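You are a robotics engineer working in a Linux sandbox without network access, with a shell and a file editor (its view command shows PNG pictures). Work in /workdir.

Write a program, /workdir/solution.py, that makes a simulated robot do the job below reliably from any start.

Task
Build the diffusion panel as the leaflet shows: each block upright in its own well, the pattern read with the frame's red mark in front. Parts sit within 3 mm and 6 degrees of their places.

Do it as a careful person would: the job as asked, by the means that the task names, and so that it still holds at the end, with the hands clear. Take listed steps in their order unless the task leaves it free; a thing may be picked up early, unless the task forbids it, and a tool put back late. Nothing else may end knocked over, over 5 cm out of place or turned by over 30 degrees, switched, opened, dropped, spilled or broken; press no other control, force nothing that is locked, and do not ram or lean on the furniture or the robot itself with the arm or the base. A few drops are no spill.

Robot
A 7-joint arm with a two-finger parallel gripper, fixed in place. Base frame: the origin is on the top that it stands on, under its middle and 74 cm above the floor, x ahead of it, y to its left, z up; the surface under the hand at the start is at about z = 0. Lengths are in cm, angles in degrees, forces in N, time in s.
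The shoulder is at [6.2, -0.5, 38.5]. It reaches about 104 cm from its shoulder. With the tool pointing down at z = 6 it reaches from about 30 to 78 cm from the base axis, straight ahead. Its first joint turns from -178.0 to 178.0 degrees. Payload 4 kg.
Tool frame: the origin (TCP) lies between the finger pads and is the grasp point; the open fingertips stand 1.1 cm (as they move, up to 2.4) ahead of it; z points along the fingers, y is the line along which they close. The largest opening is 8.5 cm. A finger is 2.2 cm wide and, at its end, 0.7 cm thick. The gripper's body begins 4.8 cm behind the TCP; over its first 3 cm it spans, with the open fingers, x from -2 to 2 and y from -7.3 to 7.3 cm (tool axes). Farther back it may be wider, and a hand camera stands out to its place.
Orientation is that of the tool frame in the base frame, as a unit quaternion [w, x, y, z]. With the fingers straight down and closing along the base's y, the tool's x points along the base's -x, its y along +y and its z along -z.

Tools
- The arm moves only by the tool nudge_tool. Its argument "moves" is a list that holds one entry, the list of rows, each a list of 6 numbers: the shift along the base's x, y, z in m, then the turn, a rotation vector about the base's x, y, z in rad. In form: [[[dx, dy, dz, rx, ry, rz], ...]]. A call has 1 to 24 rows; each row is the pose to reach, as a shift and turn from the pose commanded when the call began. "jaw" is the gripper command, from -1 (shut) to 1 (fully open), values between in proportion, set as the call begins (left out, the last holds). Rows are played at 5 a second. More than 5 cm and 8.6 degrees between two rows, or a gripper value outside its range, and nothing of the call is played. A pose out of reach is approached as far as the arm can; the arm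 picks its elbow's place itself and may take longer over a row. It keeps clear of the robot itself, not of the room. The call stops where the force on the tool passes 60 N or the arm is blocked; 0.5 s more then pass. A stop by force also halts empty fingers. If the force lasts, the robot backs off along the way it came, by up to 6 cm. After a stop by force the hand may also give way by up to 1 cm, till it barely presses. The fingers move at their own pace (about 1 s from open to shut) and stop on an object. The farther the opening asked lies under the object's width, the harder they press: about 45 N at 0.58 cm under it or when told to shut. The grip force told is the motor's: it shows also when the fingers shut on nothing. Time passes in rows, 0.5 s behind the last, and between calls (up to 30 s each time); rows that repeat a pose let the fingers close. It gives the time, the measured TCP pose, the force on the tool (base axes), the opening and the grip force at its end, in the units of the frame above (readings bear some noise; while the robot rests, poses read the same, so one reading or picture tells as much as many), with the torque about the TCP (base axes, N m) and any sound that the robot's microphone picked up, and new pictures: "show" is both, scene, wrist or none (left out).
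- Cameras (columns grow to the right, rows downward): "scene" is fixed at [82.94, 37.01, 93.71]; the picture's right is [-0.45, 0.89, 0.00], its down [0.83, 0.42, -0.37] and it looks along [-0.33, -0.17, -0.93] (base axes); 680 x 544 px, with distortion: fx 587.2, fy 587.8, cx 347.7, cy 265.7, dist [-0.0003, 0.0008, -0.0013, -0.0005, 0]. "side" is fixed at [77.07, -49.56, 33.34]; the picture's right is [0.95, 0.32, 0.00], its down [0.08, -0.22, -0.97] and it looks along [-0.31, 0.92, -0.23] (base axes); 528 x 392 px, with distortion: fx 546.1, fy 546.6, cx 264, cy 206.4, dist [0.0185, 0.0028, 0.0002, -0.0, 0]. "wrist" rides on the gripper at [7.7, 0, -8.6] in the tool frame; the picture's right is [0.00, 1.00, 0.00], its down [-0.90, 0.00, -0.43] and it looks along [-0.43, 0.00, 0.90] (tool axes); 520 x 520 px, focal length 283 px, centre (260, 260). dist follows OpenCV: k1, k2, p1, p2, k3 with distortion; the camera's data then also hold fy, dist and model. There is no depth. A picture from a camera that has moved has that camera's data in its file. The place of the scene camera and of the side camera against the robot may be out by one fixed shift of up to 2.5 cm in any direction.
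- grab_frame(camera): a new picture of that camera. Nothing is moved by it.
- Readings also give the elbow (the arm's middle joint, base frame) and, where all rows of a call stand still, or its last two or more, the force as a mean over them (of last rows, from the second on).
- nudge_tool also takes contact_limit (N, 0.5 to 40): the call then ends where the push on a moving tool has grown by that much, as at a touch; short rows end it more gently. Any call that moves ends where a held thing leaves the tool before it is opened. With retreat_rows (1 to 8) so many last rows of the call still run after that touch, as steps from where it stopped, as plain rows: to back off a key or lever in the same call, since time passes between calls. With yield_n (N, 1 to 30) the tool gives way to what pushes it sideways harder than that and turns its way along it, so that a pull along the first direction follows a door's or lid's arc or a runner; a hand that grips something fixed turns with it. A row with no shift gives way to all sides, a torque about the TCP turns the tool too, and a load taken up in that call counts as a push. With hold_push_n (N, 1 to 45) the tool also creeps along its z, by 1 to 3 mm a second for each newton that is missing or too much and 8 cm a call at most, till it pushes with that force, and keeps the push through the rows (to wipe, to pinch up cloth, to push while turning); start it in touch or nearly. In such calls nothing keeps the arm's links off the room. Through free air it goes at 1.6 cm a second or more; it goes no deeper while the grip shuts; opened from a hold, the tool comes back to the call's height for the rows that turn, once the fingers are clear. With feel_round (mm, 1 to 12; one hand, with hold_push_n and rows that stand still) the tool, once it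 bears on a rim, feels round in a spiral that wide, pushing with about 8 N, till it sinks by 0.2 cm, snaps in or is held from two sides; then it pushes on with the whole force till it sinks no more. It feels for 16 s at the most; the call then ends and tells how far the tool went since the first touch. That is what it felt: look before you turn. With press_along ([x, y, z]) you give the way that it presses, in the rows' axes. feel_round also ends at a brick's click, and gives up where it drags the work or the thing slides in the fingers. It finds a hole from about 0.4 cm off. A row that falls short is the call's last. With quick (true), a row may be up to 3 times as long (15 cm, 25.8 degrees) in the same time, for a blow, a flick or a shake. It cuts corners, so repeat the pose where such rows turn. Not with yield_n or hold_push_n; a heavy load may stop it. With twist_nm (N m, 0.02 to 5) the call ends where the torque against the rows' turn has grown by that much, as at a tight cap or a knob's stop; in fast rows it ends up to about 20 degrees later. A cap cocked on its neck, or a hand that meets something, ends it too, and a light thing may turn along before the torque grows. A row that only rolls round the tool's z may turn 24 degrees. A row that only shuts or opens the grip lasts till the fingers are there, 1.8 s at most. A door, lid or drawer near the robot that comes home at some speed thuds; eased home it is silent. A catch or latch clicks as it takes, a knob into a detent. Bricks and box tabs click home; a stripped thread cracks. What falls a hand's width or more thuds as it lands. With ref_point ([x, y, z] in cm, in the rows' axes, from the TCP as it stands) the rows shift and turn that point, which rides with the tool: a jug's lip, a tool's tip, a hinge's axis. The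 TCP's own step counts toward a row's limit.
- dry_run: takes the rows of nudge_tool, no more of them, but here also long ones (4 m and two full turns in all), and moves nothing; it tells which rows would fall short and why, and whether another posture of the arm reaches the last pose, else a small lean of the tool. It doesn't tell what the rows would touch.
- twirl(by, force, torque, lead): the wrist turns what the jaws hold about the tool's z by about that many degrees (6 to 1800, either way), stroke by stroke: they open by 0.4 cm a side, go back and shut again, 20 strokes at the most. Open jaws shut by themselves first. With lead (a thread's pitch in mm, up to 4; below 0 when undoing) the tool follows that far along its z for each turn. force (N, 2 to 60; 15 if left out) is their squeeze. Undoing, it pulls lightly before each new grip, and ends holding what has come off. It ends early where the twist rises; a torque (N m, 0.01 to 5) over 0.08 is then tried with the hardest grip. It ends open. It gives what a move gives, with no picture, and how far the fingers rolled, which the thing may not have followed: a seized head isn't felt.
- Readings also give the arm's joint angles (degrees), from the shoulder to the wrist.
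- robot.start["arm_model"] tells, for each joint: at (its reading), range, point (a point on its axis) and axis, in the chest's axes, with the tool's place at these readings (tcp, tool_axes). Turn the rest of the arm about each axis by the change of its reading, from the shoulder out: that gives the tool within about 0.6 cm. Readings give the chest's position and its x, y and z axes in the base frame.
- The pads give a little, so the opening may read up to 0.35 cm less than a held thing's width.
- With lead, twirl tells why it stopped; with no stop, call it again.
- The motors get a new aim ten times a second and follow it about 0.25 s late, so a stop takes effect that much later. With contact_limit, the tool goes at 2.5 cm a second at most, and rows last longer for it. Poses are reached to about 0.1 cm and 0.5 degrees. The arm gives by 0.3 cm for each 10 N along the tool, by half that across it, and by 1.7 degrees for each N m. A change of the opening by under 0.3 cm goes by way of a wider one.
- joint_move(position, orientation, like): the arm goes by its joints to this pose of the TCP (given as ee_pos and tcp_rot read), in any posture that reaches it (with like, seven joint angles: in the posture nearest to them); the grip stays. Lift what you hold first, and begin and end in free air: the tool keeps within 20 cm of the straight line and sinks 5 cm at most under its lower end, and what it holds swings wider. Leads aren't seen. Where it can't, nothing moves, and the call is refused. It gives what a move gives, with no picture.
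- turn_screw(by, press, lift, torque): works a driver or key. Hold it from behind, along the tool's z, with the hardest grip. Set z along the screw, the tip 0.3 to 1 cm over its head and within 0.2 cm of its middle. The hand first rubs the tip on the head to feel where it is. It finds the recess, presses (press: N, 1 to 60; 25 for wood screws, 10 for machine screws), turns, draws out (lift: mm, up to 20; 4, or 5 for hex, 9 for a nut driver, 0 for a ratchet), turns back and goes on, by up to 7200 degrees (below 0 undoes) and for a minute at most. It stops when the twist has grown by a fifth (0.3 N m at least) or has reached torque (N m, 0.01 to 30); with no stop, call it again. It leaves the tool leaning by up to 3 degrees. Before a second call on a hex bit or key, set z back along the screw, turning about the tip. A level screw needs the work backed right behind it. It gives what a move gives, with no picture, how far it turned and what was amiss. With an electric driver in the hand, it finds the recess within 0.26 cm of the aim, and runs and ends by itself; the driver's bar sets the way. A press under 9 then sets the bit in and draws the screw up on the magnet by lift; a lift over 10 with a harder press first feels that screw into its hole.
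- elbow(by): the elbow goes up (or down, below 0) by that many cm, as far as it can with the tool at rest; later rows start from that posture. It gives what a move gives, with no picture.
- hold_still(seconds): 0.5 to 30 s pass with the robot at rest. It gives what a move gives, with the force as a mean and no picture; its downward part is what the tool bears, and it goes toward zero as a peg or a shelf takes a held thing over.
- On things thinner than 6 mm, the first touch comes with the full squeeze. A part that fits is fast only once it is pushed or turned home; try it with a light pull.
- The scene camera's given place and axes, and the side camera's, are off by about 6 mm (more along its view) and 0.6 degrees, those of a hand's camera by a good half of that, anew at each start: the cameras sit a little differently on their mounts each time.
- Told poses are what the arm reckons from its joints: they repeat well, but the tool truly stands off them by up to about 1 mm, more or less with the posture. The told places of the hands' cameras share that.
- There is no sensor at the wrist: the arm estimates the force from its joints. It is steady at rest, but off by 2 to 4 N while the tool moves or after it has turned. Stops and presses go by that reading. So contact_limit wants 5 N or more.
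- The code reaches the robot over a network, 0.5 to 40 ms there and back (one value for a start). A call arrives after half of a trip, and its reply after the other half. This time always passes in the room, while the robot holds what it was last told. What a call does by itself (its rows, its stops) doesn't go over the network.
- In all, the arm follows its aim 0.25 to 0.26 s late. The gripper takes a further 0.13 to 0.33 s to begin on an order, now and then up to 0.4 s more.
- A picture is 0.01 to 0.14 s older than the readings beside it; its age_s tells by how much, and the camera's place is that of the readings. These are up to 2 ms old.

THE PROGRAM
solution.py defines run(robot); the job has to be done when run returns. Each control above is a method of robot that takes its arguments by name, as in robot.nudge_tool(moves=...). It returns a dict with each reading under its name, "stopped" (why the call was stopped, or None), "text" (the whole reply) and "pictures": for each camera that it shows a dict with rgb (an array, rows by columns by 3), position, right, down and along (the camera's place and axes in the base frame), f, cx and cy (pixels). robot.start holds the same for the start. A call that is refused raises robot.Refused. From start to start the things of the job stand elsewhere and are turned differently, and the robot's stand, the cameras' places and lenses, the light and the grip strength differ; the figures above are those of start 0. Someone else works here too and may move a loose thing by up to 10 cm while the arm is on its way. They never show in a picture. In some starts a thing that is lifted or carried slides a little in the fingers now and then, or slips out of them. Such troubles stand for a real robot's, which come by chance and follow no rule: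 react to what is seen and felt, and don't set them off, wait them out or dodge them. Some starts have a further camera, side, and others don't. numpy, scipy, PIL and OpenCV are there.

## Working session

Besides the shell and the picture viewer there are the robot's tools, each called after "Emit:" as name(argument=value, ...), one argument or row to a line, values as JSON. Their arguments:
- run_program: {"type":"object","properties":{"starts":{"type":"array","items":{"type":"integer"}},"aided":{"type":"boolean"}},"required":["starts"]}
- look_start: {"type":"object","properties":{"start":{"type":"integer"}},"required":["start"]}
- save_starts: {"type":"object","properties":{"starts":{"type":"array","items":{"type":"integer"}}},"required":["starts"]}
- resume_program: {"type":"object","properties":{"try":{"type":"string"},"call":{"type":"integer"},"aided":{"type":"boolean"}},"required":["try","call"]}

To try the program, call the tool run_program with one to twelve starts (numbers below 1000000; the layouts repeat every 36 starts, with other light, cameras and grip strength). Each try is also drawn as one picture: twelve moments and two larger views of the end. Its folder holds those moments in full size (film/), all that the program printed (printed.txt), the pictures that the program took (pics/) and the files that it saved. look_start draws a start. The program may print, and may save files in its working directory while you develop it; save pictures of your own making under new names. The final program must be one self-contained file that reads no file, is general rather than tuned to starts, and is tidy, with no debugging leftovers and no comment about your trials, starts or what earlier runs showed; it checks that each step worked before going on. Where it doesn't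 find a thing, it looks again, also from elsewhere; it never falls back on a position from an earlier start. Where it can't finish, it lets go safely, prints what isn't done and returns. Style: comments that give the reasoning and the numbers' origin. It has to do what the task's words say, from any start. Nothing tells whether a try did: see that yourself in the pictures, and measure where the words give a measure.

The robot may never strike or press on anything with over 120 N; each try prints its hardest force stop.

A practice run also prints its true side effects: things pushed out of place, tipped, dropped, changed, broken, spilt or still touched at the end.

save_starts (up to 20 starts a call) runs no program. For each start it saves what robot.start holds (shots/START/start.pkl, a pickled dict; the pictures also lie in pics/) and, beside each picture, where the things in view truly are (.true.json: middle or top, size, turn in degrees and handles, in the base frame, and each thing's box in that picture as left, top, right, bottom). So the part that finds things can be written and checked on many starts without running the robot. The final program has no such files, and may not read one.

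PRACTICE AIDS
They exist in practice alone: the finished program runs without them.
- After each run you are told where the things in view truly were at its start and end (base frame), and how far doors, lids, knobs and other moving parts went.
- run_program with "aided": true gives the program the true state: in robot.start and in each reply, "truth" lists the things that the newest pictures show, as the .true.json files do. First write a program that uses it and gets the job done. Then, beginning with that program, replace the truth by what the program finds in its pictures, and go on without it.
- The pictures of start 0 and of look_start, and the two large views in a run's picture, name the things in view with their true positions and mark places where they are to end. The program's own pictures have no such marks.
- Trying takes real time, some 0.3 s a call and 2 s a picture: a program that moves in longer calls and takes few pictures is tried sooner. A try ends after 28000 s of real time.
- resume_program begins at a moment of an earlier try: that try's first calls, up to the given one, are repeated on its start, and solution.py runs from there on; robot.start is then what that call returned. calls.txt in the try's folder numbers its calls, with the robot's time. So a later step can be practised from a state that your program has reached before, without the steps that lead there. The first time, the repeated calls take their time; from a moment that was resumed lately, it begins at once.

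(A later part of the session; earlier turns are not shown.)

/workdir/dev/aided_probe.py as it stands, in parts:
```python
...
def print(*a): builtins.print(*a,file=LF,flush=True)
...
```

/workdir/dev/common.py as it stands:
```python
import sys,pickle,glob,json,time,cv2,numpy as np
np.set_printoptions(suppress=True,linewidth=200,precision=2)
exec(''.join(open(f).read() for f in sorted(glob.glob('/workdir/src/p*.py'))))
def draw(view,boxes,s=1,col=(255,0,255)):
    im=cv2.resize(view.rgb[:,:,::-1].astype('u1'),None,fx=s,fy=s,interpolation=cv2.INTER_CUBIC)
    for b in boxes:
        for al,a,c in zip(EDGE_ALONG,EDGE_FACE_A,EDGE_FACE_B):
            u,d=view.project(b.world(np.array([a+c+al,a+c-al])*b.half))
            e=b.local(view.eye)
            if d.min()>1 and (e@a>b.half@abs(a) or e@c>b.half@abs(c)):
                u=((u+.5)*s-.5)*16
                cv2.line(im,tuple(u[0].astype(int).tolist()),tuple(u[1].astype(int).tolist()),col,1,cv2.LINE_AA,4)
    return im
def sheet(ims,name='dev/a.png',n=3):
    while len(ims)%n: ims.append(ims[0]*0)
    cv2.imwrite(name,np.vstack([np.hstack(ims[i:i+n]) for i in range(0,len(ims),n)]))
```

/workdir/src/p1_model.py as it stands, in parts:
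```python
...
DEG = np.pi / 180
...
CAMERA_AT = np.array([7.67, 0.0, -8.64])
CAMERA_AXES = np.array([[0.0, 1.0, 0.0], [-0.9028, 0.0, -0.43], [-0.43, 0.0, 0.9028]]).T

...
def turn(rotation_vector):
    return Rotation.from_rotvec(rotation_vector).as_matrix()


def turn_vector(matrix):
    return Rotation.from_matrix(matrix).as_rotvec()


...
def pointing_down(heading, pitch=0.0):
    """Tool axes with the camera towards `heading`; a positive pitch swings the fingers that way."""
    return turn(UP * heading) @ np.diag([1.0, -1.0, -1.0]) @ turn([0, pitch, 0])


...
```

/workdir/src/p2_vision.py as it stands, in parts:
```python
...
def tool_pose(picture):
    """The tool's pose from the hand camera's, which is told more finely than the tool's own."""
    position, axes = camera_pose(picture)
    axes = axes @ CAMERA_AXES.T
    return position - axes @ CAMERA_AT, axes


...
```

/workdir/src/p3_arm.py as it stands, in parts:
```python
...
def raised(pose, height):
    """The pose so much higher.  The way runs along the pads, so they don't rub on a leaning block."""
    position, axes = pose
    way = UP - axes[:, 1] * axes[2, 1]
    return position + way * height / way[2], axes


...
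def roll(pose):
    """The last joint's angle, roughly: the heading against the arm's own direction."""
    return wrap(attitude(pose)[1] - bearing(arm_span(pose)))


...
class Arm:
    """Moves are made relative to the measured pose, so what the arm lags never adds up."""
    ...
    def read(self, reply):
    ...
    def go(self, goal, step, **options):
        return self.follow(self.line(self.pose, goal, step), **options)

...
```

```bash
cd /workdir; sed 's/the force on the tool changed by as much as was asked.*got/TOUCH/' runs/008_start0/log.txt | cut -c1-170 | head -120
```

```text
[12 t=36.0] take_stock done missing [0, 0, 0, 0] placed 0 strays []
[12 t=36.0] pick C[57.97 10.29  2.24] lean 0 cost 1.3 tilt 0 head 2 open 5.2 [0.   0.   2.22] (0, 2)
[16 t=52.6] pick done [-0.04  0.    2.21] 3.6
[18 t=57.1] measure_load done [-0.08  0.03  2.26] lean 0.8 foot 5.07 [-0.06  0.02] frame [46.79 27.05  1.99]
[19 t=58.1] line_up (0, 2) [0. 0. 0.] 
[20 t=59.7] measure_load done [-0.08  0.03  2.29] lean 1.0 foot 3.49 [-0.02 -0.01] frame [46.78 27.03  1.99]
[21 t=60.8] measure_load done [-0.08  0.03  2.29] lean 1.3 foot 3.63 [-0.   -0.03] frame [46.79 27.04  1.99]
[22 t=61.8] measure_load done [-0.08  0.03  2.3 ] lean 1.6 foot 3.47 [-0.02 -0.01] frame [46.78 27.02  1.99]
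[23 t=62.9] measure_load done [-0.08  0.03  2.3 ] lean 1.8 foot 3.56 [-0.01 -0.09] frame [46.82 27.01  1.99]
[24 t=64.6] STOP stopped in row 6: TOUCH [-1.3, 0.1, 1.4] [40.71, 27.08, 6.85] [49.6, 48.5, 16.9, 109.9, -30.2, 24.5, -10.2]
[25 t=65.6] measure_load done [-0.08  0.03  2.29] lean 1.9 foot 3.01 [ 0.05 -0.01] frame [46.77 27.04  1.99]
[26 t=66.8] measure_load done [-0.08  0.03  2.29] lean 2.0 foot 3.8 [ 0.06 -0.08] frame [46.78 27.03  1.99]
[26 t=66.8] line_up (0, 2) [0.07 0.   0.  ] RETRY
[27 t=67.9] measure_load done [-0.08  0.03  2.3 ] lean 2.2 foot 3.55 [-0.04 -0.12] frame [46.79 27.04  1.99]
[28 t=68.9] measure_load done [-0.08  0.03  2.31] lean 2.6 foot 3.54 [-0.05 -0.13] frame [46.78 27.04  1.99]
[29 t=70.0] measure_load done [-0.08  0.03  2.31] lean 2.6 foot 3.53 [ 0.05 -0.09] frame [46.79 27.04  1.99]
[30 t=71.0] measure_load done [-0.08  0.03  2.29] lean 2.5 foot 3.53 [ 0.   -0.17] frame [46.79 27.02  1.99]
[31 t=72.5] STOP stopped in row 4: TOUCH [0.7, 0.3, 0.5] [40.88, 27.03, 6.89] [50.4, 48.6, 17.7, 109.8, -30.1, 24.6, -11.4]
[32 t=73.4] measure_load done [-0.08  0.03  2.28] lean 2.6 foot 3.09 [ 0.  -0.2] frame [46.77 27.02  1.99]
[33 t=74.7] measure_load done [-0.08  0.03  2.3 ] lean 2.7 foot 3.76 [ 0.03 -0.21] frame [46.8  27.04  1.99]
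[33 t=74.7] line_up (0, 2) [-0.07  0.    0.  ] RETRY
[34 t=75.7] measure_load done [-0.08  0.03  2.29] lean 3.0 foot 3.56 [-0.05  0.05] frame [46.79 27.03  1.99]
[35 t=76.7] measure_load done [-0.08  0.03  2.31] lean 3.2 foot 3.4 [ 0.   -0.06] frame [46.79 27.04  1.99]
[36 t=77.8] measure_load done [-0.08  0.03  2.3 ] lean 3.1 foot 3.57 [ 0.09 -0.01] frame [46.79 27.04  1.99]
[37 t=78.8] measure_load done [-0.08  0.03  2.3 ] lean 3.6 foot 3.55 [-0.09 -0.04] frame [46.79 27.02  1.99]
[38 t=81.0] measure_load done [-0.08  0.03  2.28] lean 3.4 foot 2.23 [-0.01  0.05] frame [46.79 27.04  1.99]
[40 t=84.2] pick C[52.33 45.06  2.24] lean 0 cost 3.1 tilt 0 head 1 open 5.2 [0.   0.   2.72] (1, 1)
[44 t=93.8] pick done [0.04 0.   2.75] 3.6
[46 t=98.3] measure_load done [0.04 0.02 2.76] lean 0.8 foot 7.16 [ 0.03 -0.04] frame [46.8  27.01  1.99]
[47 t=99.4] line_up (1, 1) [0. 0. 0.] 
[48 t=101.7] measure_load done [0.04 0.03 2.76] lean 1.0 foot 3.5 [0.02 0.05] frame [46.81 27.01  1.99]
[49 t=102.7] measure_load done [0.04 0.03 2.75] lean 1.1 foot 3.61 [ 0.06 -0.02] frame [46.79 27.01  1.99]
[50 t=103.8] measure_load done [0.04 0.03 2.74] lean 1.3 foot 3.61 [-0.07  0.01] frame [46.81 27.01  1.99]
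[51 t=104.8] measure_load done [0.04 0.03 2.75] lean 1.4 foot 3.56 [ 0.06 -0.02] frame [46.83 27.    1.99]
[52 t=107.0] measure_load done [0.04 0.02 2.82] lean 1.5 foot 2.18 [ 0.05 -0.02] frame [46.79 27.01  1.99]
[54 t=110.2] pick C[52.36  9.    2.24] lean 0 cost 3.2 tilt 0 head 2 open 5.2 [0.   0.   2.72] (1, 4)
[58 t=119.2] pick done [-0.07 -0.    2.71] 3.6
[60 t=123.9] measure_load done [-0.07  0.03  2.73] lean 0.8 foot 5.18 [-0.02  0.1 ] frame [46.81 27.01  1.99]
[61 t=124.9] line_up (1, 4) [0. 0. 0.] 
[62 t=126.5] measure_load done [-0.07  0.03  2.75] lean 1.0 foot 3.5 [0.05 0.03] frame [46.81 27.    1.99]
[63 t=127.5] measure_load done [-0.07  0.03  2.76] lean 1.1 foot 3.65 [-0.   -0.03] frame [46.8  27.    1.99]
[64 t=128.5] measure_load done [-0.07  0.03  2.76] lean 1.3 foot 3.56 [0.   0.01] frame [46.81 27.01  1.99]
[65 t=129.6] measure_load done [-0.07  0.03  2.75] lean 1.4 foot 3.59 [-0.01 -0.  ] frame [46.8  26.97  1.99]
[66 t=131.9] measure_load done [-0.07  0.03  2.79] lean 1.6 foot 2.16 [0.02 0.02] frame [46.81 27.02  1.99]
[68 t=135.0] pick C[59.34 45.05  2.24] lean 0 cost 1.8 tilt 0 head -88 open 5.2 [0.   0.   2.22] (2, 3)
[72 t=145.7] pick done [0.04 0.   2.26] 3.6
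[74 t=150.4] measure_load done [-0.05  0.03  2.42] lean 1.1 foot 7.09 [0.02 0.2 ] frame [46.83 26.98  1.99]
[75 t=151.5] line_up (2, 3) [0. 0. 0.] 
[76 t=153.6] measure_load done [-0.05  0.03  2.43] lean 0.9 foot 3.68 [-0.02  0.03] frame [46.82 27.    1.99]
[77 t=154.6] measure_load done [-0.05  0.03  2.43] lean 1.2 foot 3.53 [ 0.07 -0.03] frame [46.79 27.    1.99]
[78 t=155.7] measure_load done [-0.05  0.03  2.42] lean 1.3 foot 3.51 [-0.04  0.04] frame [46.82 27.    1.99]
[79 t=156.7] measure_load done [-0.05  0.03  2.42] lean 1.7 foot 3.61 [-0.05  0.06] frame [46.82 27.    1.99]
[80 t=158.9] measure_load done [-0.05  0.03  2.43] lean 1.8 foot 2.25 [-0.01  0.06] frame [46.8  27.    1.99]
[82 t=162.4] pick C[59.36  1.94  2.24] lean 0 cost 1.3 tilt 0 head -4 open 5.2 [0.   0.   2.22] (3, 0)
[86 t=172.6] pick done [-0.04 -0.    2.18] 3.6
[88 t=176.7] measure_load done [-0.15  0.03  2.34] lean 0.8 foot 5.05 [0.06 0.16] frame [46.8  26.99  1.99]
[89 t=177.7] line_up (3, 0) [0. 0. 0.] 
[90 t=179.1] measure_load done [-0.15  0.03  2.31] lean 1.1 foot 3.6 [-0.02  0.  ] frame [46.83 26.99  1.99]
[91 t=180.1] measure_load done [-0.15  0.03  2.31] lean 1.2 foot 3.6 [-0.   -0.01] frame [46.82 26.98  1.99]
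[92 t=181.1] measure_load done [-0.15  0.03  2.31] lean 1.6 foot 3.49 [-0.01 -0.01] frame [46.8  26.98  1.99]
[93 t=182.1] measure_load done [-0.15  0.03  2.33] lean 1.7 foot 3.59 [ 0.04 -0.13] frame [46.79 26.98  1.99]
[94 t=183.9] STOP stopped in row 6: TOUCH [-1.0, -0.5, 0.9] [53.12, 18.84, 6.88] [34.7, 53.3, 20.7, 96.0, -29.2, 34.8, 2.6]
[95 t=184.9] measure_load done [-0.15  0.03  2.3 ] lean 1.8 foot 3.04 [ 0.06 -0.03] frame [46.82 26.96  1.99]
[96 t=186.1] measure_load done [-0.15  0.03  2.3 ] lean 1.9 foot 3.8 [ 0.03 -0.09] frame [46.81 26.98  1.99]
[96 t=186.1] line_up (3, 0) [0.07 0.   0.  ] RETRY
[97 t=187.2] measure_load done [-0.15  0.04  2.3 ] lean 2.1 foot 3.54 [ 0.03 -0.1 ] frame [46.83 27.    1.99]
[98 t=188.2] measure_load done [-0.15  0.04  2.3 ] lean 2.3 foot 3.52 [-0.05 -0.14] frame [46.81 26.99  1.99]
[99 t=189.3] measure_load done [-0.15  0.04  2.3 ] lean 2.5 foot 3.51 [ 0.02 -0.11] frame [46.82 26.98  1.99]
[100 t=190.3] measure_load done [-0.15  0.04  2.3 ] lean 2.6 foot 3.5 [ 0.02 -0.1 ] frame [46.83 26.97  1.99]
[101 t=192.3] STOP stopped in row 7: TOUCH [-1.3, 0.0, 0.9] [53.21, 18.86, 6.88] [35.1, 53.2, 20.9, 96.5, -29.2, 33.8, 2.0]
[102 t=193.2] measure_load done [-0.15  0.04  2.32] lean 2.7 foot 3.02 [ 0.03 -0.15] frame [46.81 26.99  1.99]
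[103 t=194.5] measure_load done [-0.15  0.04  2.3 ] lean 2.7 foot 3.76 [ 0.04 -0.18] frame [46.82 26.98  1.99]
[103 t=194.5] line_up (3, 0) [-0.07  0.    0.  ] RETRY
[104 t=195.5] measure_load done [-0.15  0.04  2.3 ] lean 2.8 foot 3.57 [-0.04 -0.01] frame [46.81 26.98  1.99]
[105 t=196.6] measure_load done [-0.15  0.04  2.3 ] lean 3.1 foot 3.55 [ 0.03 -0.02] frame [46.81 26.98  1.99]
[106 t=197.7] measure_load done [-0.15  0.04  2.3 ] lean 3.2 foot 3.53 [ 0.01 -0.01] frame [46.8  26.98  1.99]
[107 t=198.8] measure_load done [-0.15  0.04  2.31] lean 3.2 foot 3.38 [0.03 0.01] frame [46.83 26.97  1.99]
[108 t=200.5] STOP stopped in row 5: TOUCH [-0.1, -0.5, 0.9] [53.07, 18.79, 6.81] [34.9, 52.9, 20.5, 97.4, -29.5, 32.7, 1.9]
[109 t=201.4] measure_load done [-0.15  0.04  2.32] lean 3.3 foot 2.93 [0.01 0.  ] frame [46.83 26.99  1.99]
[110 t=202.7] measure_load done [-0.15  0.04  2.3 ] lean 3.4 foot 3.83 [-0.02 -0.04] frame [46.81 26.95  1.99]
[110 t=202.7] line_up (3, 0) [ 0.14 -0.    0.  ] RETRY
[111 t=203.8] measure_load done [-0.15  0.04  2.29] lean 3.5 foot 3.47 [-0.   -0.18] frame [46.84 26.98  1.99]
[112 t=204.9] measure_load done [-0.15  0.04  2.32] lean 3.7 foot 3.46 [ 0.01 -0.28] frame [46.84 26.99  1.99]
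[113 t=205.9] measure_load done [-0.15  0.04  2.3 ] lean 3.5 foot 3.59 [-0.05 -0.17] frame [46.83 26.99  1.99]
[114 t=207.0] measure_load done [-0.15  0.04  2.32] lean 4.0 foot 3.45 [ 0.03 -0.25] frame [46.83 26.97  1.99]
[115 t=209.0] STOP stopped in row 6: TOUCH [0.4, -0.8, 0.4] [53.34, 18.82, 6.86] [35.2, 52.9, 20.6, 97.4, -29.2, 32.1, 1.4]
[116 t=209.9] measure_load done [-0.15  0.04  2.33] lean 4.0 foot 2.95 [ 0.01 -0.33] frame [46.83 26.98  1.99]
[117 t=211.2] measure_load done [-0.15  0.04  2.29] lean 4.1 foot 3.82 [ 0.03 -0.28] frame [46.84 26.97  1.99]
[117 t=211.2] line_up (3, 0) [-0.14  0.    0.  ] RETRY
[118 t=212.2] measure_load done [-0.15  0.04  2.3 ] lean 4.1 foot 3.52 [-0.01  0.01] frame [46.82 27.    1.99]
[119 t=213.3] measure_load done [-0.15  0.04  2.3 ] lean 4.1 foot 3.5 [-0.01  0.02] frame [46.81 27.    1.99]
[120 t=214.3] measure_load done [-0.15  0.04  2.31] lean 4.0 foot 3.47 [0.02 0.08] frame [46.82 27.01  1.99]
[121 t=215.4] measure_load done [-0.15  0.04  2.31] lean 4.5 foot 3.47 [0.02 0.06] frame [46.82 26.99  1.99]
[122 t=217.3] STOP stopped in row 6: TOUCH [-0.4, -0.7, 1.1] [52.94, 18.8, 6.74] [35.0, 52.5, 19.9, 98.8, -29.4, 30.4, 1.8]
[123 t=218.3] measure_load done [-0.15  0.04  2.32] lean 4.5 foot 2.83 [-0.    0.07] frame [46.83 27.    1.99]
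[124 t=219.6] measure_load done [-0.15  0.04  2.29] lean 4.6 foot 3.83 [0.02 0.04] frame [46.81 26.98  1.99]
[124 t=219.6] line_up (3, 0) [-0.   -0.07  0.  ] RETRY
[125 t=220.6] measure_load done [-0.15  0.04  2.31] lean 4.6 foot 3.42 [-0.05 -0.09] frame [46.82 27.01  1.99]
[126 t=221.7] measure_load done [-0.15  0.04  2.3 ] lean 4.4 foot 3.56 [-0.14 -0.14] frame [46.82 27.02  1.99]
[127 t=222.7] measure_load done [-0.15  0.04  2.3 ] lean 4.7 foot 3.49 [-0.01 -0.14] frame [46.81 26.98  1.99]
[128 t=223.8] measure_load done [-0.15  0.04  2.31] lean 4.8 foot 3.47 [-0.13 -0.11] frame [46.81 27.    1.99]
[129 t=225.7] STOP stopped in row 6: TOUCH [0.1, 0.6, 1.7] [53.13, 18.74, 6.81] [35.2, 52.6, 20.1, 98.5, -29.0, 30.6, 1.4]
[130 t=226.6] measure_load done [-0.15  0.04  2.33] lean 4.9 foot 2.88 [-0.07 -0.14] frame [46.82 26.98  1.99]
[131 t=227.9] measure_load done [-0.15  0.04  2.3 ] lean 4.9 foot 3.86 [-0.09 -0.13] frame [46.81 27.    1.99]
[131 t=227.9] line_up (3, 0) [0.   0.07 0.  ] RETRY
[132 t=228.9] measure_load done [-0.15  0.04  2.31] lean 4.9 foot 3.4 [ 0.05 -0.16] frame [46.81 27.    1.99]
[133 t=230.1] measure_load done [-0.15  0.04  2.3 ] lean 4.9 foot 3.55 [ 0.09 -0.1 ] frame [46.85 27.02  1.99]
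[134 t=231.1] measure_load done [-0.15  0.04  2.3 ] lean 5.0 foot 3.43 [ 0.08 -0.11] frame [46.83 26.99  1.99]
[135 t=232.2] measure_load done [-0.15  0.04  2.32] lean 5.4 foot 3.5 [ 0.04 -0.22] frame [46.81 27.    1.99]
[136 t=234.1] STOP stopped in row 6: TOUCH [-0.5, 0.1, 0.7] [53.19, 18.82, 6.82] [35.0, 52.4, 19.6, 98.9, -29.1, 29.7, 1.5]
[137 t=235.1] measure_load done [-0.15  0.04  2.33] lean 5.4 foot 2.89 [ 0.  -0.2] frame [46.83 26.99  1.99]
[138 t=236.3] measure_load done [-0.15  0.04  2.31] lean 5.4 foot 3.81 [ 0.1  -0.19] frame [46.83 26.98  1.99]
[138 t=236.3] PRINT Looking again, as the block won't go into its well.
[144 t=247.7] take_stock done missing [0, 0, 0, 0] placed 4 strays ['B[38.05 52.31  4.94] lean 1', 'O[51.05 -3.57  4.48] lean 1']
[145 t=252.1] measure_load done [-0.15  0.04  2.34] lean 5.5 foot 5.08 [0.15 0.1 ] frame [46.89 27.02  1.99]
[146 t=253.1] line_up (3, 0) [0. 0. 0.] 
[147 t=254.6] measure_load done [-0.15  0.04  2.28] lean 5.5 foot 3.55 [0.16 0.07] frame [46.89 27.02  1.99]
[148 t=255.6] measure_load done [-0.15  0.02  2.28] lean 5.2 foot 3.43 [0.19 0.02] frame [46.87 27.03  1.99]
[149 t=256.7] measure_load done [-0.15  0.03  2.28] lean 5.6 foot 3.54 [ 0.21 -0.01] frame [46.86 27.01  1.99]
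[150 t=257.7] measure_load done [-0.15  0.04  2.28] lean 5.6 foot 3.4 [0.07 0.05] frame [46.89 27.03  1.99]
```

```bash
cd /workdir && python3 - <<'E'
s=open('src/p1_model.py').read()
s=s.replace("CAMERA_AXES = np.array([[0.0, 1.0, 0.0], [-0.9028, 0.0, -0.43], [-0.43, 0.0, 0.9028]]).T",'CAMERA_AXES = Rotation.from_euler("zy", [90 * DEG, -np.arcsin(0.43)]).as_matrix()')
open('src/p1_model.py','w').write(s)
E
cat > dev/z.py <<'E'
from common import *
print(CAMERA_AXES.T)
np.set_printoptions(precision=3)
log=pickle.load(open('runs/008_start0/log.pkl','rb'))
cmd=None
for n,(name,kw,r) in enumerate(log[:110]):
    if n<40: continue
    ee=np.array(r['ee_pos']),Rotation.from_quat(np.roll(r['tcp_rot'],-1)).as_matrix()
    p=tool_pose(r['pictures']['wrist']) if 'wrist' in r['pictures'] else ee
    row=np.array(kw['moves'][0][-1])
    if cmd is None or r['stopped']: cmd=p
    else: cmd=cmd[0]+row[:3]*100,turn(row[3:])@cmd[1]
    T=[x for x in r.get('truth',[]) if 'block' in x['name']]; t=min(T,key=lambda x:np.linalg.norm(x['centre']-p[0]))
    print(n,'pic' if 'wrist' in r['pictures'] else '   ','CL' if 'contact_limit' in kw else '  ','S' if r['stopped'] else ' ',len(kw['moves'][0]),row[:3]*100,'err',p[0]-cmd[0],(turn_vector(p[1]@cmd[1].T)/DEG).round(2),'ee',ee[0]-p[0],t['centre'])
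E
python3 dev/z.py
```

```text
[[ 0.    1.    0.  ]
 [-0.9   0.   -0.43]
 [-0.43  0.    0.9 ]]
40 pic      6 [-0. -0.  7.] err [0. 0. 0.] [0. 0. 0.] ee [ 0.027 -0.043  0.007] [40.7, 26.9, 3.9]
41 pic      9 [11.727 18.045 -0.116] err [ 0.039 -0.052  0.024] [ 0.03  0.08 -0.  ] ee [ 0.021 -0.016 -0.011] [52.3, 45.0, 2.4]
42 pic CL   14 [-0.089 -0.023 -6.461] err [ 0.067 -0.007  0.016] [ 0.07  0.17 -0.07] ee [ 0.012 -0.039 -0.002] [52.3, 45.0, 2.4]
43 pic CL   5 [-0.048 -0.013 -1.555] err [0.017 0.024 0.049] [0.12 0.26 0.13] ee [ 0.031 -0.026 -0.031] [52.3, 45.0, 2.4]
44          2 [0. 0. 0.] err [ 0.037 -0.052  0.029] [ 0.31 -0.05 -0.19] ee [0. 0. 0.] [52.3, 45.0, 2.4]
45          5 [ 0.    -0.016  4.   ] err [ 0.007 -0.056  0.039] [ 0.31 -0.05 -0.19] ee [0. 0. 0.] [52.2, 44.9, 6.4]
46 pic      12 [ -7.495 -22.016   2.511] err [ 0.047 -0.011 -0.016] [-0.14 -0.09  0.05] ee [ 0.045 -0.049  0.014] [44.8, 22.9, 8.8]
47          2 [-0.037 -0.05   0.   ] err [ 0.079 -0.06   0.048] [-0.14  0.02 -0.15] ee [0. 0. 0.] [44.8, 22.9, 8.9]
48 pic CL   9 [-0.032  0.049 -3.65 ] err [ 0.025 -0.042 -0.032] [ 0.02 -0.2  -0.34] ee [ 0.006 -0.018  0.02 ] [44.7, 22.9, 5.2]
49 pic CL   2 [ 0.063 -0.009  0.077] err [ 0.041  0.014 -0.016] [-0.07  0.04 -0.03] ee [ 0.027 -0.015 -0.003] [44.8, 22.9, 5.3]
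50 pic CL   2 [-0.032 -0.063 -0.025] err [ 0.037 -0.058  0.014] [ 0.09 -0.2  -0.26] ee [ 0.023 -0.02   0.002] [44.8, 22.8, 5.3]
51 pic CL   2 [ 0.022  0.075 -0.037] err [ 0.092 -0.004  0.006] [ 0.02  0.05 -0.01] ee [-0.003 -0.019  0.027] [44.8, 22.9, 5.2]
52 pic CL   8 [ 0.    -0.002 -1.322] err [ 0.054 -0.014  0.016] [ 0.09 -0.19  0.01] ee [ 0.045 -0.037 -0.001] [44.8, 22.9, 3.9]
53          2 [0. 0. 0.] err [ 0.099 -0.051  0.015] [ 0.16 -0.19 -0.03] ee [0. 0. 0.] [44.8, 22.9, 3.9]
54 pic      6 [ 0.  -0.   6.5] err [0.029 0.028 0.062] [ 0.11 -0.22  0.01] ee [ 0.03  -0.04   0.003] [44.8, 22.9, 3.9]
55 pic      7 [  7.652 -14.016  -0.1  ] err [ 0.066 -0.033  0.038] [-0.08  0.03 -0.27] ee [ 0.011 -0.032  0.017] [52.3, 2.0, 3.4]
56 pic CL   14 [-0.098  0.035 -6.413] err [0.01  0.012 0.011] [-0.04 -0.1  -0.19] ee [ 0.016 -0.042 -0.013] [45.3, 9.0, 3.4]
57 pic CL   5 [ 0.037 -0.01  -1.536] err [0.05  0.013 0.008] [-0.01 -0.21 -0.06] ee [ 0.038 -0.043 -0.005] [52.3, 2.0, 3.4]
58          2 [0. 0. 0.] err [ 0.088 -0.03   0.023] [ 0.08 -0.33  0.06] ee [0. 0. 0.] [52.3, 2.0, 3.4]
59          5 [ 0.    -0.012  6.5  ] err [ 0.068 -0.058  0.053] [-0.03 -0.33  0.06] ee [0. 0. 0.] [52.3, 2.0, 3.4]
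60 pic      13 [-7.541 26.276 -2.045] err [-0.001 -0.049  0.025] [ 0.15 -0.13 -0.08] ee [ 0.019 -0.035 -0.016] [40.7, 26.9, 3.9]
61          2 [0.086 0.025 0.   ] err [ 0.053 -0.059  0.018] [-0.08 -0.25 -0.06] ee [0. 0. 0.] [40.7, 26.9, 3.9]
62 pic CL   5 [-0.053  0.01  -1.598] err [ 0.041 -0.032 -0.032] [ 0.13 -0.02 -0.2 ] ee [ 0.024 -0.037  0.019] [40.7, 26.9, 3.9]
63 pic CL   2 [ 0.016 -0.038  0.074] err [ 0.056 -0.026  0.037] [-0.12 -0.06 -0.29] ee [ 0.044 -0.035 -0.014] [40.7, 26.9, 3.9]
64 pic CL   2 [-0.029 -0.011 -0.066] err [ 0.064 -0.023  0.02 ] [0.11 0.17 0.05] ee [ 0.014 -0.047 -0.011] [40.7, 26.9, 3.9]
65 pic CL   2 [0.002 0.01  0.016] err [ 0.035 -0.064  0.033] [ 0.1  -0.28 -0.08] ee [ 0.032 -0.006 -0.01 ] [40.7, 26.9, 3.9]
66 pic CL   8 [-0.   -0.   -1.35] err [ 0.033  0.012 -0.005] [ 0.08 -0.11 -0.08] ee [ 0.024 -0.032 -0.002] [40.7, 26.9, 3.9]
67          2 [0. 0. 0.] err [ 0.056 -0.02   0.003] [ 0.11 -0.13 -0.03] ee [0. 0. 0.] [40.7, 26.9, 3.9]
68 pic      6 [0.  0.  6.5] err [ 0.092 -0.056  0.076] [ 0.1  -0.17 -0.08] ee [ 0.014  0.006 -0.004] [40.7, 26.9, 3.9]
69 pic      14 [14.494  9.846 -0.096] err [ 0.041 -0.058 -0.033] [-0.34  0.16 -0.12] ee [ 0.032 -0.009 -0.018] [59.3, 45.0, 2.4]
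70 pic CL   14 [ 0.042 -0.021 -6.328] err [-0.007 -0.039  0.007] [-0.27  0.01 -0.11] ee [ 0.027 -0.027  0.   ] [59.3, 45.0, 2.4]
71 pic CL   6 [ 0.032 -0.016 -2.102] err [ 0.08  -0.015  0.047] [-0.21 -0.18 -0.1 ] ee [-0.001  0.015 -0.008] [59.3, 45.0, 2.4]
72          2 [0. 0. 0.] err [ 0.009 -0.04   0.079] [-0.18 -0.24  0.01] ee [0. 0. 0.] [59.3, 45.0, 2.4]
73          4 [-0.015 -0.001  3.5  ] err [ 0.104 -0.02   0.009] [-0.18 -0.24  0.01] ee [0. 0. 0.] [59.4, 45.0, 5.8]
74 pic      14 [-10.593 -13.924   3.037] err [ 0.012 -0.017  0.047] [ 0.08 -0.23 -0.29] ee [ 0.014 -0.029 -0.035] [48.8, 31.1, 8.9]
75          2 [ 0.228 -0.022  0.   ] err [ 0.049 -0.014 -0.038] [-0.04 -0.12  0.03] ee [0. 0. 0.] [49.0, 31.1, 8.8]
76 pic CL   8 [-0.036 -0.003 -3.443] err [ 0.012 -0.013  0.058] [-0.02 -0.36 -0.24] ee [ 0.003 -0.038 -0.003] [49.0, 31.1, 5.5]
77 pic CL   2 [ 0.028  0.019 -0.087] err [0.037 0.051 0.024] [ 0.2  -0.18  0.  ] ee [ 0.06  -0.042  0.007] [49.0, 31.2, 5.3]
78 pic CL   2 [-0.049 -0.06   0.035] err [ 0.038  0.011 -0.041] [-0.02 -0.36 -0.22] ee [ 0.038 -0.031  0.007] [48.9, 31.0, 5.3]
79 pic CL   2 [0.026 0.035 0.061] err [ 0.02  -0.038  0.004] [-0.02  0.02 -0.4 ] ee [ 0.02  -0.017 -0.008] [48.9, 31.0, 5.4]
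80 pic CL   8 [-0.    -0.    -1.367] err [0.003 0.005 0.027] [-0.01 -0.06 -0.4 ] ee [ 0.047 -0.039 -0.005] [48.9, 31.1, 4.1]
81          2 [0. 0. 0.] err [ 0.05  -0.035  0.012] [ 0.1  -0.06  0.21] ee [0. 0. 0.] [48.9, 31.1, 3.9]
82 pic      6 [ 0.    -0.015  7.   ] err [0.051 0.01  0.05 ] [-0.02 -0.11  0.09] ee [ 0.019 -0.04   0.012] [48.9, 31.1, 3.9]
83 pic      11 [ 10.402 -29.172  -0.28 ] err [ 0.008 -0.053  0.062] [ 0.13 -0.2  -0.03] ee [ 0.009 -0.035 -0.019] [59.3, 2.0, 2.4]
84 pic CL   14 [-0.054  0.086 -6.449] err [-0.017  0.019  0.058] [ 0.29 -0.24 -0.03] ee [ 0.037 -0.043 -0.016] [59.3, 2.0, 2.4]
85 pic CL   6 [-0.009 -0.03  -2.059] err [0.065 0.007 0.019] [ 0.2   0.13 -0.29] ee [-0.006 -0.041 -0.009] [59.3, 2.0, 2.4]
86          2 [0. 0. 0.] err [ 0.069 -0.024  0.041] [-0.16 -0.11 -0.24] ee [0. 0. 0.] [59.3, 2.0, 2.4]
87          5 [0.004 0.052 6.5  ] err [ 0.056 -0.026  0.021] [-0.16 -0.11 -0.24] ee [0. 0. 0.] [59.2, 2.0, 8.9]
88 pic      10 [-6.314 16.795 -2.001] err [0.011 0.053 0.007] [-0.16  0.07 -0.13] ee [ 0.029 -0.044 -0.006] [52.9, 18.8, 6.9]
89          2 [ 0.143 -0.059  0.   ] err [0.057 0.008 0.012] [0.18 0.13 0.06] ee [0. 0. 0.] [53.1, 18.8, 6.9]
90 pic CL   4 [-0.045  0.045 -1.48 ] err [ 0.059 -0.002  0.019] [ 0.05 -0.02 -0.25] ee [ 0.023 -0.025 -0.008] [53.1, 18.8, 5.4]
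91 pic CL   2 [ 0.026  0.012 -0.033] err [ 0.026 -0.014  0.049] [-0.05  0.05 -0.06] ee [ 0.049 -0.024  0.006] [53.1, 18.8, 5.4]
92 pic CL   2 [ 0.018 -0.001 -0.032] err [-0.014 -0.032 -0.017] [ 0.08 -0.15 -0.3 ] ee [ 0.061 -0.025  0.014] [53.1, 18.8, 5.3]
93 pic CL   2 [0.028 0.018 0.066] err [0.061 0.007 0.034] [ 0.2  -0.22 -0.04] ee [ 0.039 -0.031 -0.034] [53.2, 18.8, 5.4]
94 pic CL S 8 [-0.     0.003 -1.344] err [0. 0. 0.] [0. 0. 0.] ee [ 0.019 -0.005  0.018] [53.1, 18.8, 4.8]
95 pic      2 [0. 0. 0.] err [0.008 0.01  0.011] [-0.01  0.01 -0.  ] ee [ 0.02  -0.005  0.016] [53.1, 18.8, 4.8]
96 pic      3 [ 0.    -0.001  0.75 ] err [0.053 0.001 0.029] [ 0.02 -0.01  0.03] ee [ 0.036 -0.025 -0.011] [53.2, 18.8, 5.6]
97 pic CL   2 [ 0.017 -0.028 -0.25 ] err [0.058 0.07  0.022] [-0.31  0.07 -0.15] ee [ 0.004 -0.046  0.006] [53.2, 18.8, 5.3]
98 pic CL   2 [ 0.016 -0.04   0.002] err [ 0.052 -0.018  0.015] [ 0.04  0.06 -0.29] ee [ 0.043 -0.038  0.011] [53.2, 18.7, 5.3]
99 pic CL   2 [-0.016  0.069  0.01 ] err [ 0.035 -0.007 -0.006] [-0.06 -0.1   0.09] ee [0.016 0.003 0.002] [53.2, 18.8, 5.3]
100 pic CL   2 [ 0.027 -0.023  0.025] err [ 0.005  0.016 -0.049] [-0.18 -0.13  0.03] ee [ 0.009  0.002 -0.   ] [53.2, 18.8, 5.3]
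101 pic CL S 8 [-0.    -0.002 -1.256] err [0. 0. 0.] [0. 0. 0.] ee [ 0.027 -0.012 -0.019] [53.2, 18.8, 4.8]
102 pic      2 [0. 0. 0.] err [ 0.011 -0.001 -0.001] [-0.   -0.01  0.01] ee [ 0.026 -0.021 -0.018] [53.2, 18.8, 4.8]
103 pic      3 [0.    0.001 0.775] err [ 0.04  -0.014 -0.056] [-0.01  0.04  0.01] ee [ 0.047 -0.04   0.001] [53.3, 18.8, 5.6]
104 pic CL   2 [-0.179 -0.04  -0.23 ] err [ 0.049 -0.054 -0.015] [-0.11  0.26  0.02] ee [ 0.028 -0.02   0.021] [53.1, 18.8, 5.4]
105 pic CL   2 [-0.014  0.04  -0.036] err [ 0.053 -0.027  0.013] [0.03 0.1  0.09] ee [ 0.028 -0.026 -0.012] [53.1, 18.8, 5.4]
106 pic CL   2 [-0.004 -0.02  -0.036] err [ 0.045 -0.02   0.031] [0.15 0.03 0.16] ee [ 0.029 -0.014 -0.013] [53.1, 18.8, 5.3]
107 pic CL   2 [ 0.005 -0.009 -0.017] err [ 0.036 -0.013 -0.099] [ 0.23  0.05 -0.25] ee [ 0.013 -0.012 -0.006] [53.1, 18.8, 5.2]
108 pic CL S 7 [ 0.     0.002 -1.135] err [0. 0. 0.] [0. 0. 0.] ee [ 0.026 -0.042 -0.009] [53.1, 18.8, 4.8]
109 pic      2 [0. 0. 0.] err [-0.002 -0.001  0.001] [-0.01  0.01 -0.  ] ee [ 0.028 -0.042 -0.011] [53.1, 18.8, 4.8]
```

```bash
cd /workdir && cat src/p1_model.py src/p2_vision.py src/p3_arm.py > solution.py && cat >> solution.py <<'E'

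def run(robot):
    np.set_printoptions(suppress=True,linewidth=200,precision=3)
    F=open('log.txt','w')
    a=Arm(robot)
    a.go(raised(a.pose,5),3)
    a.go((np.array([48,27,33.]),pointing_down(0)),3)
    a.go((np.array([48,27,14.]),pointing_down(0)),3,show='wrist')
    cmd=[a.pose]
    def mv(rows,tag,**kw):
        rows=np.array(rows,float)*([.01]*3+[DEG]*3)
        r=robot.nudge_tool(moves=[rows.tolist()],show='wrist',**kw)
        c=cmd[0]=cmd[0][0]+rows[-1,:3]*100,turn(rows[-1,3:])@cmd[0][1]
        p=tool_pose(r['pictures']['wrist'])
        print(tag,len(rows),rows[-1]/([.01]*3+[DEG]*3),p[0]-c[0],(turn_vector(p[1]@c[1].T)/DEG).round(2),r['time_s'],r['force'],file=F,flush=True)
    Z=[0]*6
    for k in range(4): mv([Z],'zero')
    mv([Z]*10,'zero')
    for d in (.03,.03,.03,-.03,-.03,-.03,.1,-.1,.1,-.1): mv([[d,0,0,0,0,0]]*2,'x')
    for d in (.03,.03,.03,-.03,-.03,-.03,.1,-.1,.1,-.1): mv([[0,d,0,0,0,0]]*2,'y')
    for d in (.1,-.1,.1,-.1): mv([[0,d,0,0,0,0]]*10,'ylong')
    for d in (.2,-.2,.2,-.2): mv([[0,0,0,0,d,0]]*2,'ry')
    for d in (-.5,-.5,-.5,.5,.5,-.5,-.5): mv([[0,0,d*s,0,0,0] for s in (.33,.67,1,1)],'z',contact_limit=7)
    for d in (3,-3,3,-3): mv([[0,0,d*s,0,0,0] for s in (.33,.67,1,1)],'Z'); mv([Z],'zero'); mv([Z]*5,'zero')
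E
```

```text
(no output)
```

Emit:
run_program(
  starts=[0],
  aided=true,
)

```text
start 0: the program ran to its end; ended at 72 s after 56 calls; force stops 0; side effects: none; picture: runs/009_start0/film.png
truly, at the start (base frame, cm): panel frame middle [46.8, 27.0, 2.2], turned 90.0 degrees; panel block middle [52.3, 2.0, 3.4], turned 86.0 degrees; panel block middle [45.3, -5.0, 5.4], turned 93.0 degrees; panel block middle [52.3, 45.0, 2.4], turned 91.0 degrees; panel block middle [44.8, 53.7, 4.4], turned 169.0 degrees; panel block middle [45.3, 9.0, 3.4], turned 87.0 degrees; panel block middle [38.3, 45.0, 4.4], turned 94.0 degrees; panel block middle [59.3, 45.0, 2.4], turned 92.0 degrees; panel block middle [52.3, 52.0, 3.4], turned 90.0 degrees; panel block middle [38.3, 2.0, 5.4], turned 88.0 degrees; panel block middle [59.3, 2.0, 2.4], turned 86.0 degrees; panel block middle [45.3, 59.0, 5.4], turned 93.0 degrees; panel block middle [51.0, -3.6, 4.4], turned 84.0 degrees; panel block middle [52.3, 59.0, 5.4], turned 89.0 degrees; panel block middle [57.9, 10.3, 2.4], turned 1.0 degrees; panel block middle [36.7, 8.5, 4.4], turned -45.0 degrees
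truly, at the end (base frame, cm): panel frame middle [46.8, 27.0, 2.2], turned 90.0 degrees; panel block middle [52.3, 2.0, 3.4], turned 86.0 degrees; panel block middle [45.3, -5.0, 5.4], turned 93.0 degrees; panel block middle [52.3, 45.0, 2.4], turned 91.0 degrees; panel block middle [44.8, 53.7, 4.4], turned 169.0 degrees; panel block middle [45.3, 9.0, 3.4], turned 87.0 degrees; panel block middle [38.3, 45.0, 4.4], turned 94.0 degrees; panel block middle [59.3, 45.0, 2.4], turned 92.0 degrees; panel block middle [52.3, 52.0, 3.4], turned 90.0 degrees; panel block middle [38.3, 2.0, 5.4], turned 88.0 degrees; panel block middle [59.3, 2.0, 2.4], turned 86.0 degrees; panel block middle [45.3, 59.0, 5.4], turned 93.0 degrees; panel block middle [51.0, -3.6, 4.4], turned 84.0 degrees; panel block middle [52.3, 59.0, 5.4], turned 89.0 degrees; panel block middle [57.9, 10.3, 2.4], turned 1.0 degrees; panel block middle [36.7, 8.5, 4.4], turned -45.0 degrees
```

```bash
cd /workdir && cat runs/009_start0/log.txt | tr -s ' '
```

```text
zero 1 [0. 0. 0. 0. 0. 0.] [0.016 0.003 0.034] [ 0.01 -0.04 -0. ] 10.3 [2.5, -0.1, 1.5]
zero 1 [0. 0. 0. 0. 0. 0.] [0.005 0.001 0.026] [ 0.01 -0.03 -0. ] 11.0 [2.6, 0.1, 1.1]
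zero 1 [0. 0. 0. 0. 0. 0.] [0.005 0.001 0.026] [ 0.01 -0.03 -0. ] 11.8 [2.8, 0.1, 1.1]
zero 1 [0. 0. 0. 0. 0. 0.] [0.015 0.001 0.026] [ 0.01 -0.03 -0. ] 12.5 [2.8, 0.0, 1.4]
zero 10 [0. 0. 0. 0. 0. 0.] [0.015 0.001 0.026] [ 0.01 -0.03 -0. ] 15.1 [3.2, 0.7, 1.3]
x 2 [0.03 0. 0. 0. 0. 0. ] [-0.025 0.001 0.026] [ 0.01 -0.03 -0. ] 16.0 [3.2, 0.6, 1.2]
x 2 [0.03 0. 0. 0. 0. 0. ] [0.033 0.058 0.017] [-0.01 -0.02 0. ] 17.0 [2.2, 0.0, 0.7]
x 2 [0.03 0. 0. 0. 0. 0. ] [0.005 0.059 0.016] [-0.01 -0.03 0. ] 17.9 [2.2, -0.5, 0.6]
x 2 [-0.03 0. 0. 0. 0. 0. ] [0.025 0.059 0.016] [-0.01 -0.03 0. ] 18.8 [1.8, -0.5, 0.4]
x 2 [-0.03 0. 0. 0. 0. 0. ] [0.055 0.058 0.016] [-0.01 -0.03 0.01] 19.8 [1.9, -0.8, 0.4]
x 2 [-0.03 0. 0. 0. 0. 0. ] [-0.001 0.032 0.022] [ 0.02 -0.06 0.01] 20.7 [2.7, -0.8, 1.0]
x 2 [0.1 0. 0. 0. 0. 0. ] [-0.017 0.047 0.007] [-0.02 -0.02 0.01] 21.6 [2.9, -0.3, 2.0]
x 2 [-0.1 0. 0. 0. 0. 0. ] [-0.013 0.015 0.014] [-0.01 -0.04 0.02] 22.6 [2.1, 0.6, 1.2]
x 2 [0.1 0. 0. 0. 0. 0. ] [0.003 0.05 0.007] [ 0.01 -0.02 0.01] 23.5 [1.3, -0.7, 0.9]
x 2 [-0.1 0. 0. 0. 0. 0. ] [-0.014 0.014 0.014] [ 0.03 -0.04 0. ] 24.5 [1.8, -1.1, -0.3]
y 2 [0. 0.03 0. 0. 0. 0. ] [-0.035 0.091 -0.004] [-0. -0.03 -0.01] 25.4 [1.6, -0.5, 0.7]
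y 2 [0. 0.03 0. 0. 0. 0. ] [-0.036 0.061 -0.003] [ 0. -0.03 -0.01] 26.4 [1.9, -0.1, 0.2]
y 2 [0. 0.03 0. 0. 0. 0. ] [-0.036 0.031 -0.003] [ 0. -0.03 -0.01] 27.3 [1.9, -0.3, 0.2]
y 2 [ 0. -0.03 0. 0. 0. 0. ] [-0.036 0.061 -0.003] [ 0. -0.03 -0.01] 28.2 [1.9, 0.0, 0.3]
y 2 [ 0. -0.03 0. 0. 0. 0. ] [-0.036 0.091 -0.003] [ 0. -0.03 -0.01] 29.2 [2.1, -0.2, 0.6]
y 2 [ 0. -0.03 0. 0. 0. 0. ] [-0.036 0.121 -0.003] [ 0. -0.03 -0.01] 30.1 [2.2, -0.3, 0.6]
y 2 [0. 0.1 0. 0. 0. 0. ] [-0.036 0.021 -0.003] [ 0. -0.03 -0.01] 31.1 [2.3, -0.5, 0.6]
y 2 [ 0. -0.1 0. 0. 0. 0. ] [-0.036 0.121 -0.003] [-0. -0.03 -0.01] 32.0 [2.4, -0.4, 0.8]
y 2 [0. 0.1 0. 0. 0. 0. ] [-0.036 0.021 -0.003] [-0. -0.03 -0.01] 33.0 [2.5, -0.5, 1.0]
y 2 [ 0. -0.1 0. 0. 0. 0. ] [-0.036 0.121 -0.003] [-0. -0.03 -0.01] 33.9 [2.7, -0.3, 0.8]
ylong 10 [0. 0.1 0. 0. 0. 0. ] [-0.036 0.021 -0.003] [ 0. -0.03 -0.01] 36.5 [3.2, -0.1, 0.4]
ylong 10 [ 0. -0.1 0. 0. 0. 0. ] [-0.036 0.121 -0.003] [ 0. -0.03 -0.01] 39.0 [3.1, -0.6, -0.1]
ylong 10 [0. 0.1 0. 0. 0. 0. ] [-0.036 0.021 -0.003] [-0. -0.03 -0.01] 41.5 [3.1, 0.0, 0.0]
ylong 10 [ 0. -0.1 0. 0. 0. 0. ] [-0.036 0.121 -0.003] [ 0. -0.03 -0.01] 44.1 [2.9, 0.0, 0.3]
ry 2 [0. 0. 0. 0. 0.2 0. ] [-0.036 0.121 -0.003] [ 0. -0.23 -0.01] 45.0 [2.9, -0.1, 0.5]
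ry 2 [ 0. 0. 0. 0. -0.2 0. ] [-0.036 0.121 -0.003] [ 0. -0.03 -0.01] 46.0 [2.9, -0.1, 0.0]
ry 2 [0. 0. 0. 0. 0.2 0. ] [-0.036 0.121 -0.003] [ 0. -0.23 -0.01] 46.9 [2.4, 0.1, 0.3]
ry 2 [ 0. 0. 0. 0. -0.2 0. ] [-0.036 0.121 -0.003] [-0. -0.03 -0.01] 47.8 [2.6, 0.0, 0.3]
z 4 [ 0. 0. -0.5 0. 0. 0. ] [ 0.008 0.059 -0.018] [-0. 0.01 0.01] 49.2 [-0.7, -0.3, 0.8]
z 4 [ 0. 0. -0.5 0. 0. 0. ] [-0.035 0.038 -0.004] [ 0.01 -0.03 0.02] 50.5 [0.9, -0.5, 0.5]
z 4 [ 0. 0. -0.5 0. 0. 0. ] [-0.007 0.072 -0.023] [ 0.01 -0.02 -0.01] 51.9 [0.2, 0.5, -0.2]
z 4 [0. 0. 0.5 0. 0. 0. ] [-0.045 0.043 0.015] [ 0.02 -0.04 0. ] 53.2 [-0.4, -1.5, -1.3]
z 4 [0. 0. 0.5 0. 0. 0. ] [0. 0.061 0.001] [ 0.01 -0.07 0. ] 54.6 [0.2, 1.7, -0.5]
z 4 [ 0. 0. -0.5 0. 0. 0. ] [-0.027 0.042 -0.072] [ 0.01 -0.02 -0. ] 55.9 [-0.2, -0.6, 1.8]
z 4 [ 0. 0. -0.5 0. 0. 0. ] [ 0.004 0.081 -0.044] [ 0.01 -0.03 0.01] 57.2 [0.3, 0.3, -0.9]
Z 4 [0. 0. 3. 0. 0. 0.] [-0.029 0.063 0. ] [ 0.01 -0.07 -0.01] 58.6 [0.0, -0.2, -2.6]
zero 1 [0. 0. 0. 0. 0. 0.] [-0.034 0.051 -0.036] [-0. -0.04 -0.01] 59.3 [0.0, -0.7, -2.3]
zero 5 [0. 0. 0. 0. 0. 0.] [-0.033 0.052 -0.027] [ 0. -0.05 -0.01] 60.9 [0.0, -0.6, -1.9]
Z 4 [ 0. 0. -3. 0. 0. 0.] [ 0.012 0.081 -0.032] [ 0.01 -0.01 0.01] 62.2 [-0.4, 0.1, 0.5]
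zero 1 [0. 0. 0. 0. 0. 0.] [ 0.015 0.091 -0.005] [ 0.02 -0.04 0.02] 62.9 [0.2, -0.5, -0.2]
zero 5 [0. 0. 0. 0. 0. 0.] [ 0.015 0.08 -0.014] [ 0.01 -0.03 0.02] 64.5 [-0.4, -0.4, 0.1]
Z 4 [0. 0. 3. 0. 0. 0.] [0.008 0.088 0.003] [ 0. -0.06 0.02] 65.8 [0.1, -0.9, -2.7]
zero 1 [0. 0. 0. 0. 0. 0.] [-0.006 0.076 -0.034] [-0.01 -0.03 0.02] 66.6 [0.5, -0.7, -2.0]
zero 5 [0. 0. 0. 0. 0. 0.] [ 0.006 0.077 -0.025] [-0.01 -0.04 0.02] 68.1 [0.1, -0.3, -2.0]
Z 4 [ 0. 0. -3. 0. 0. 0.] [-0.005 0.061 -0.064] [ 0.01 -0.03 -0. ] 69.5 [-0.4, -0.2, -0.2]
zero 1 [0. 0. 0. 0. 0. 0.] [-0.013 0.071 -0.027] [ 0.01 -0.05 0.01] 70.2 [-0.1, -0.1, -0.7]
zero 5 [0. 0. 0. 0. 0. 0.] [-0.013 0.071 -0.036] [ 0.01 -0.04 0. ] 71.7 [0.0, -0.4, -0.4]
```

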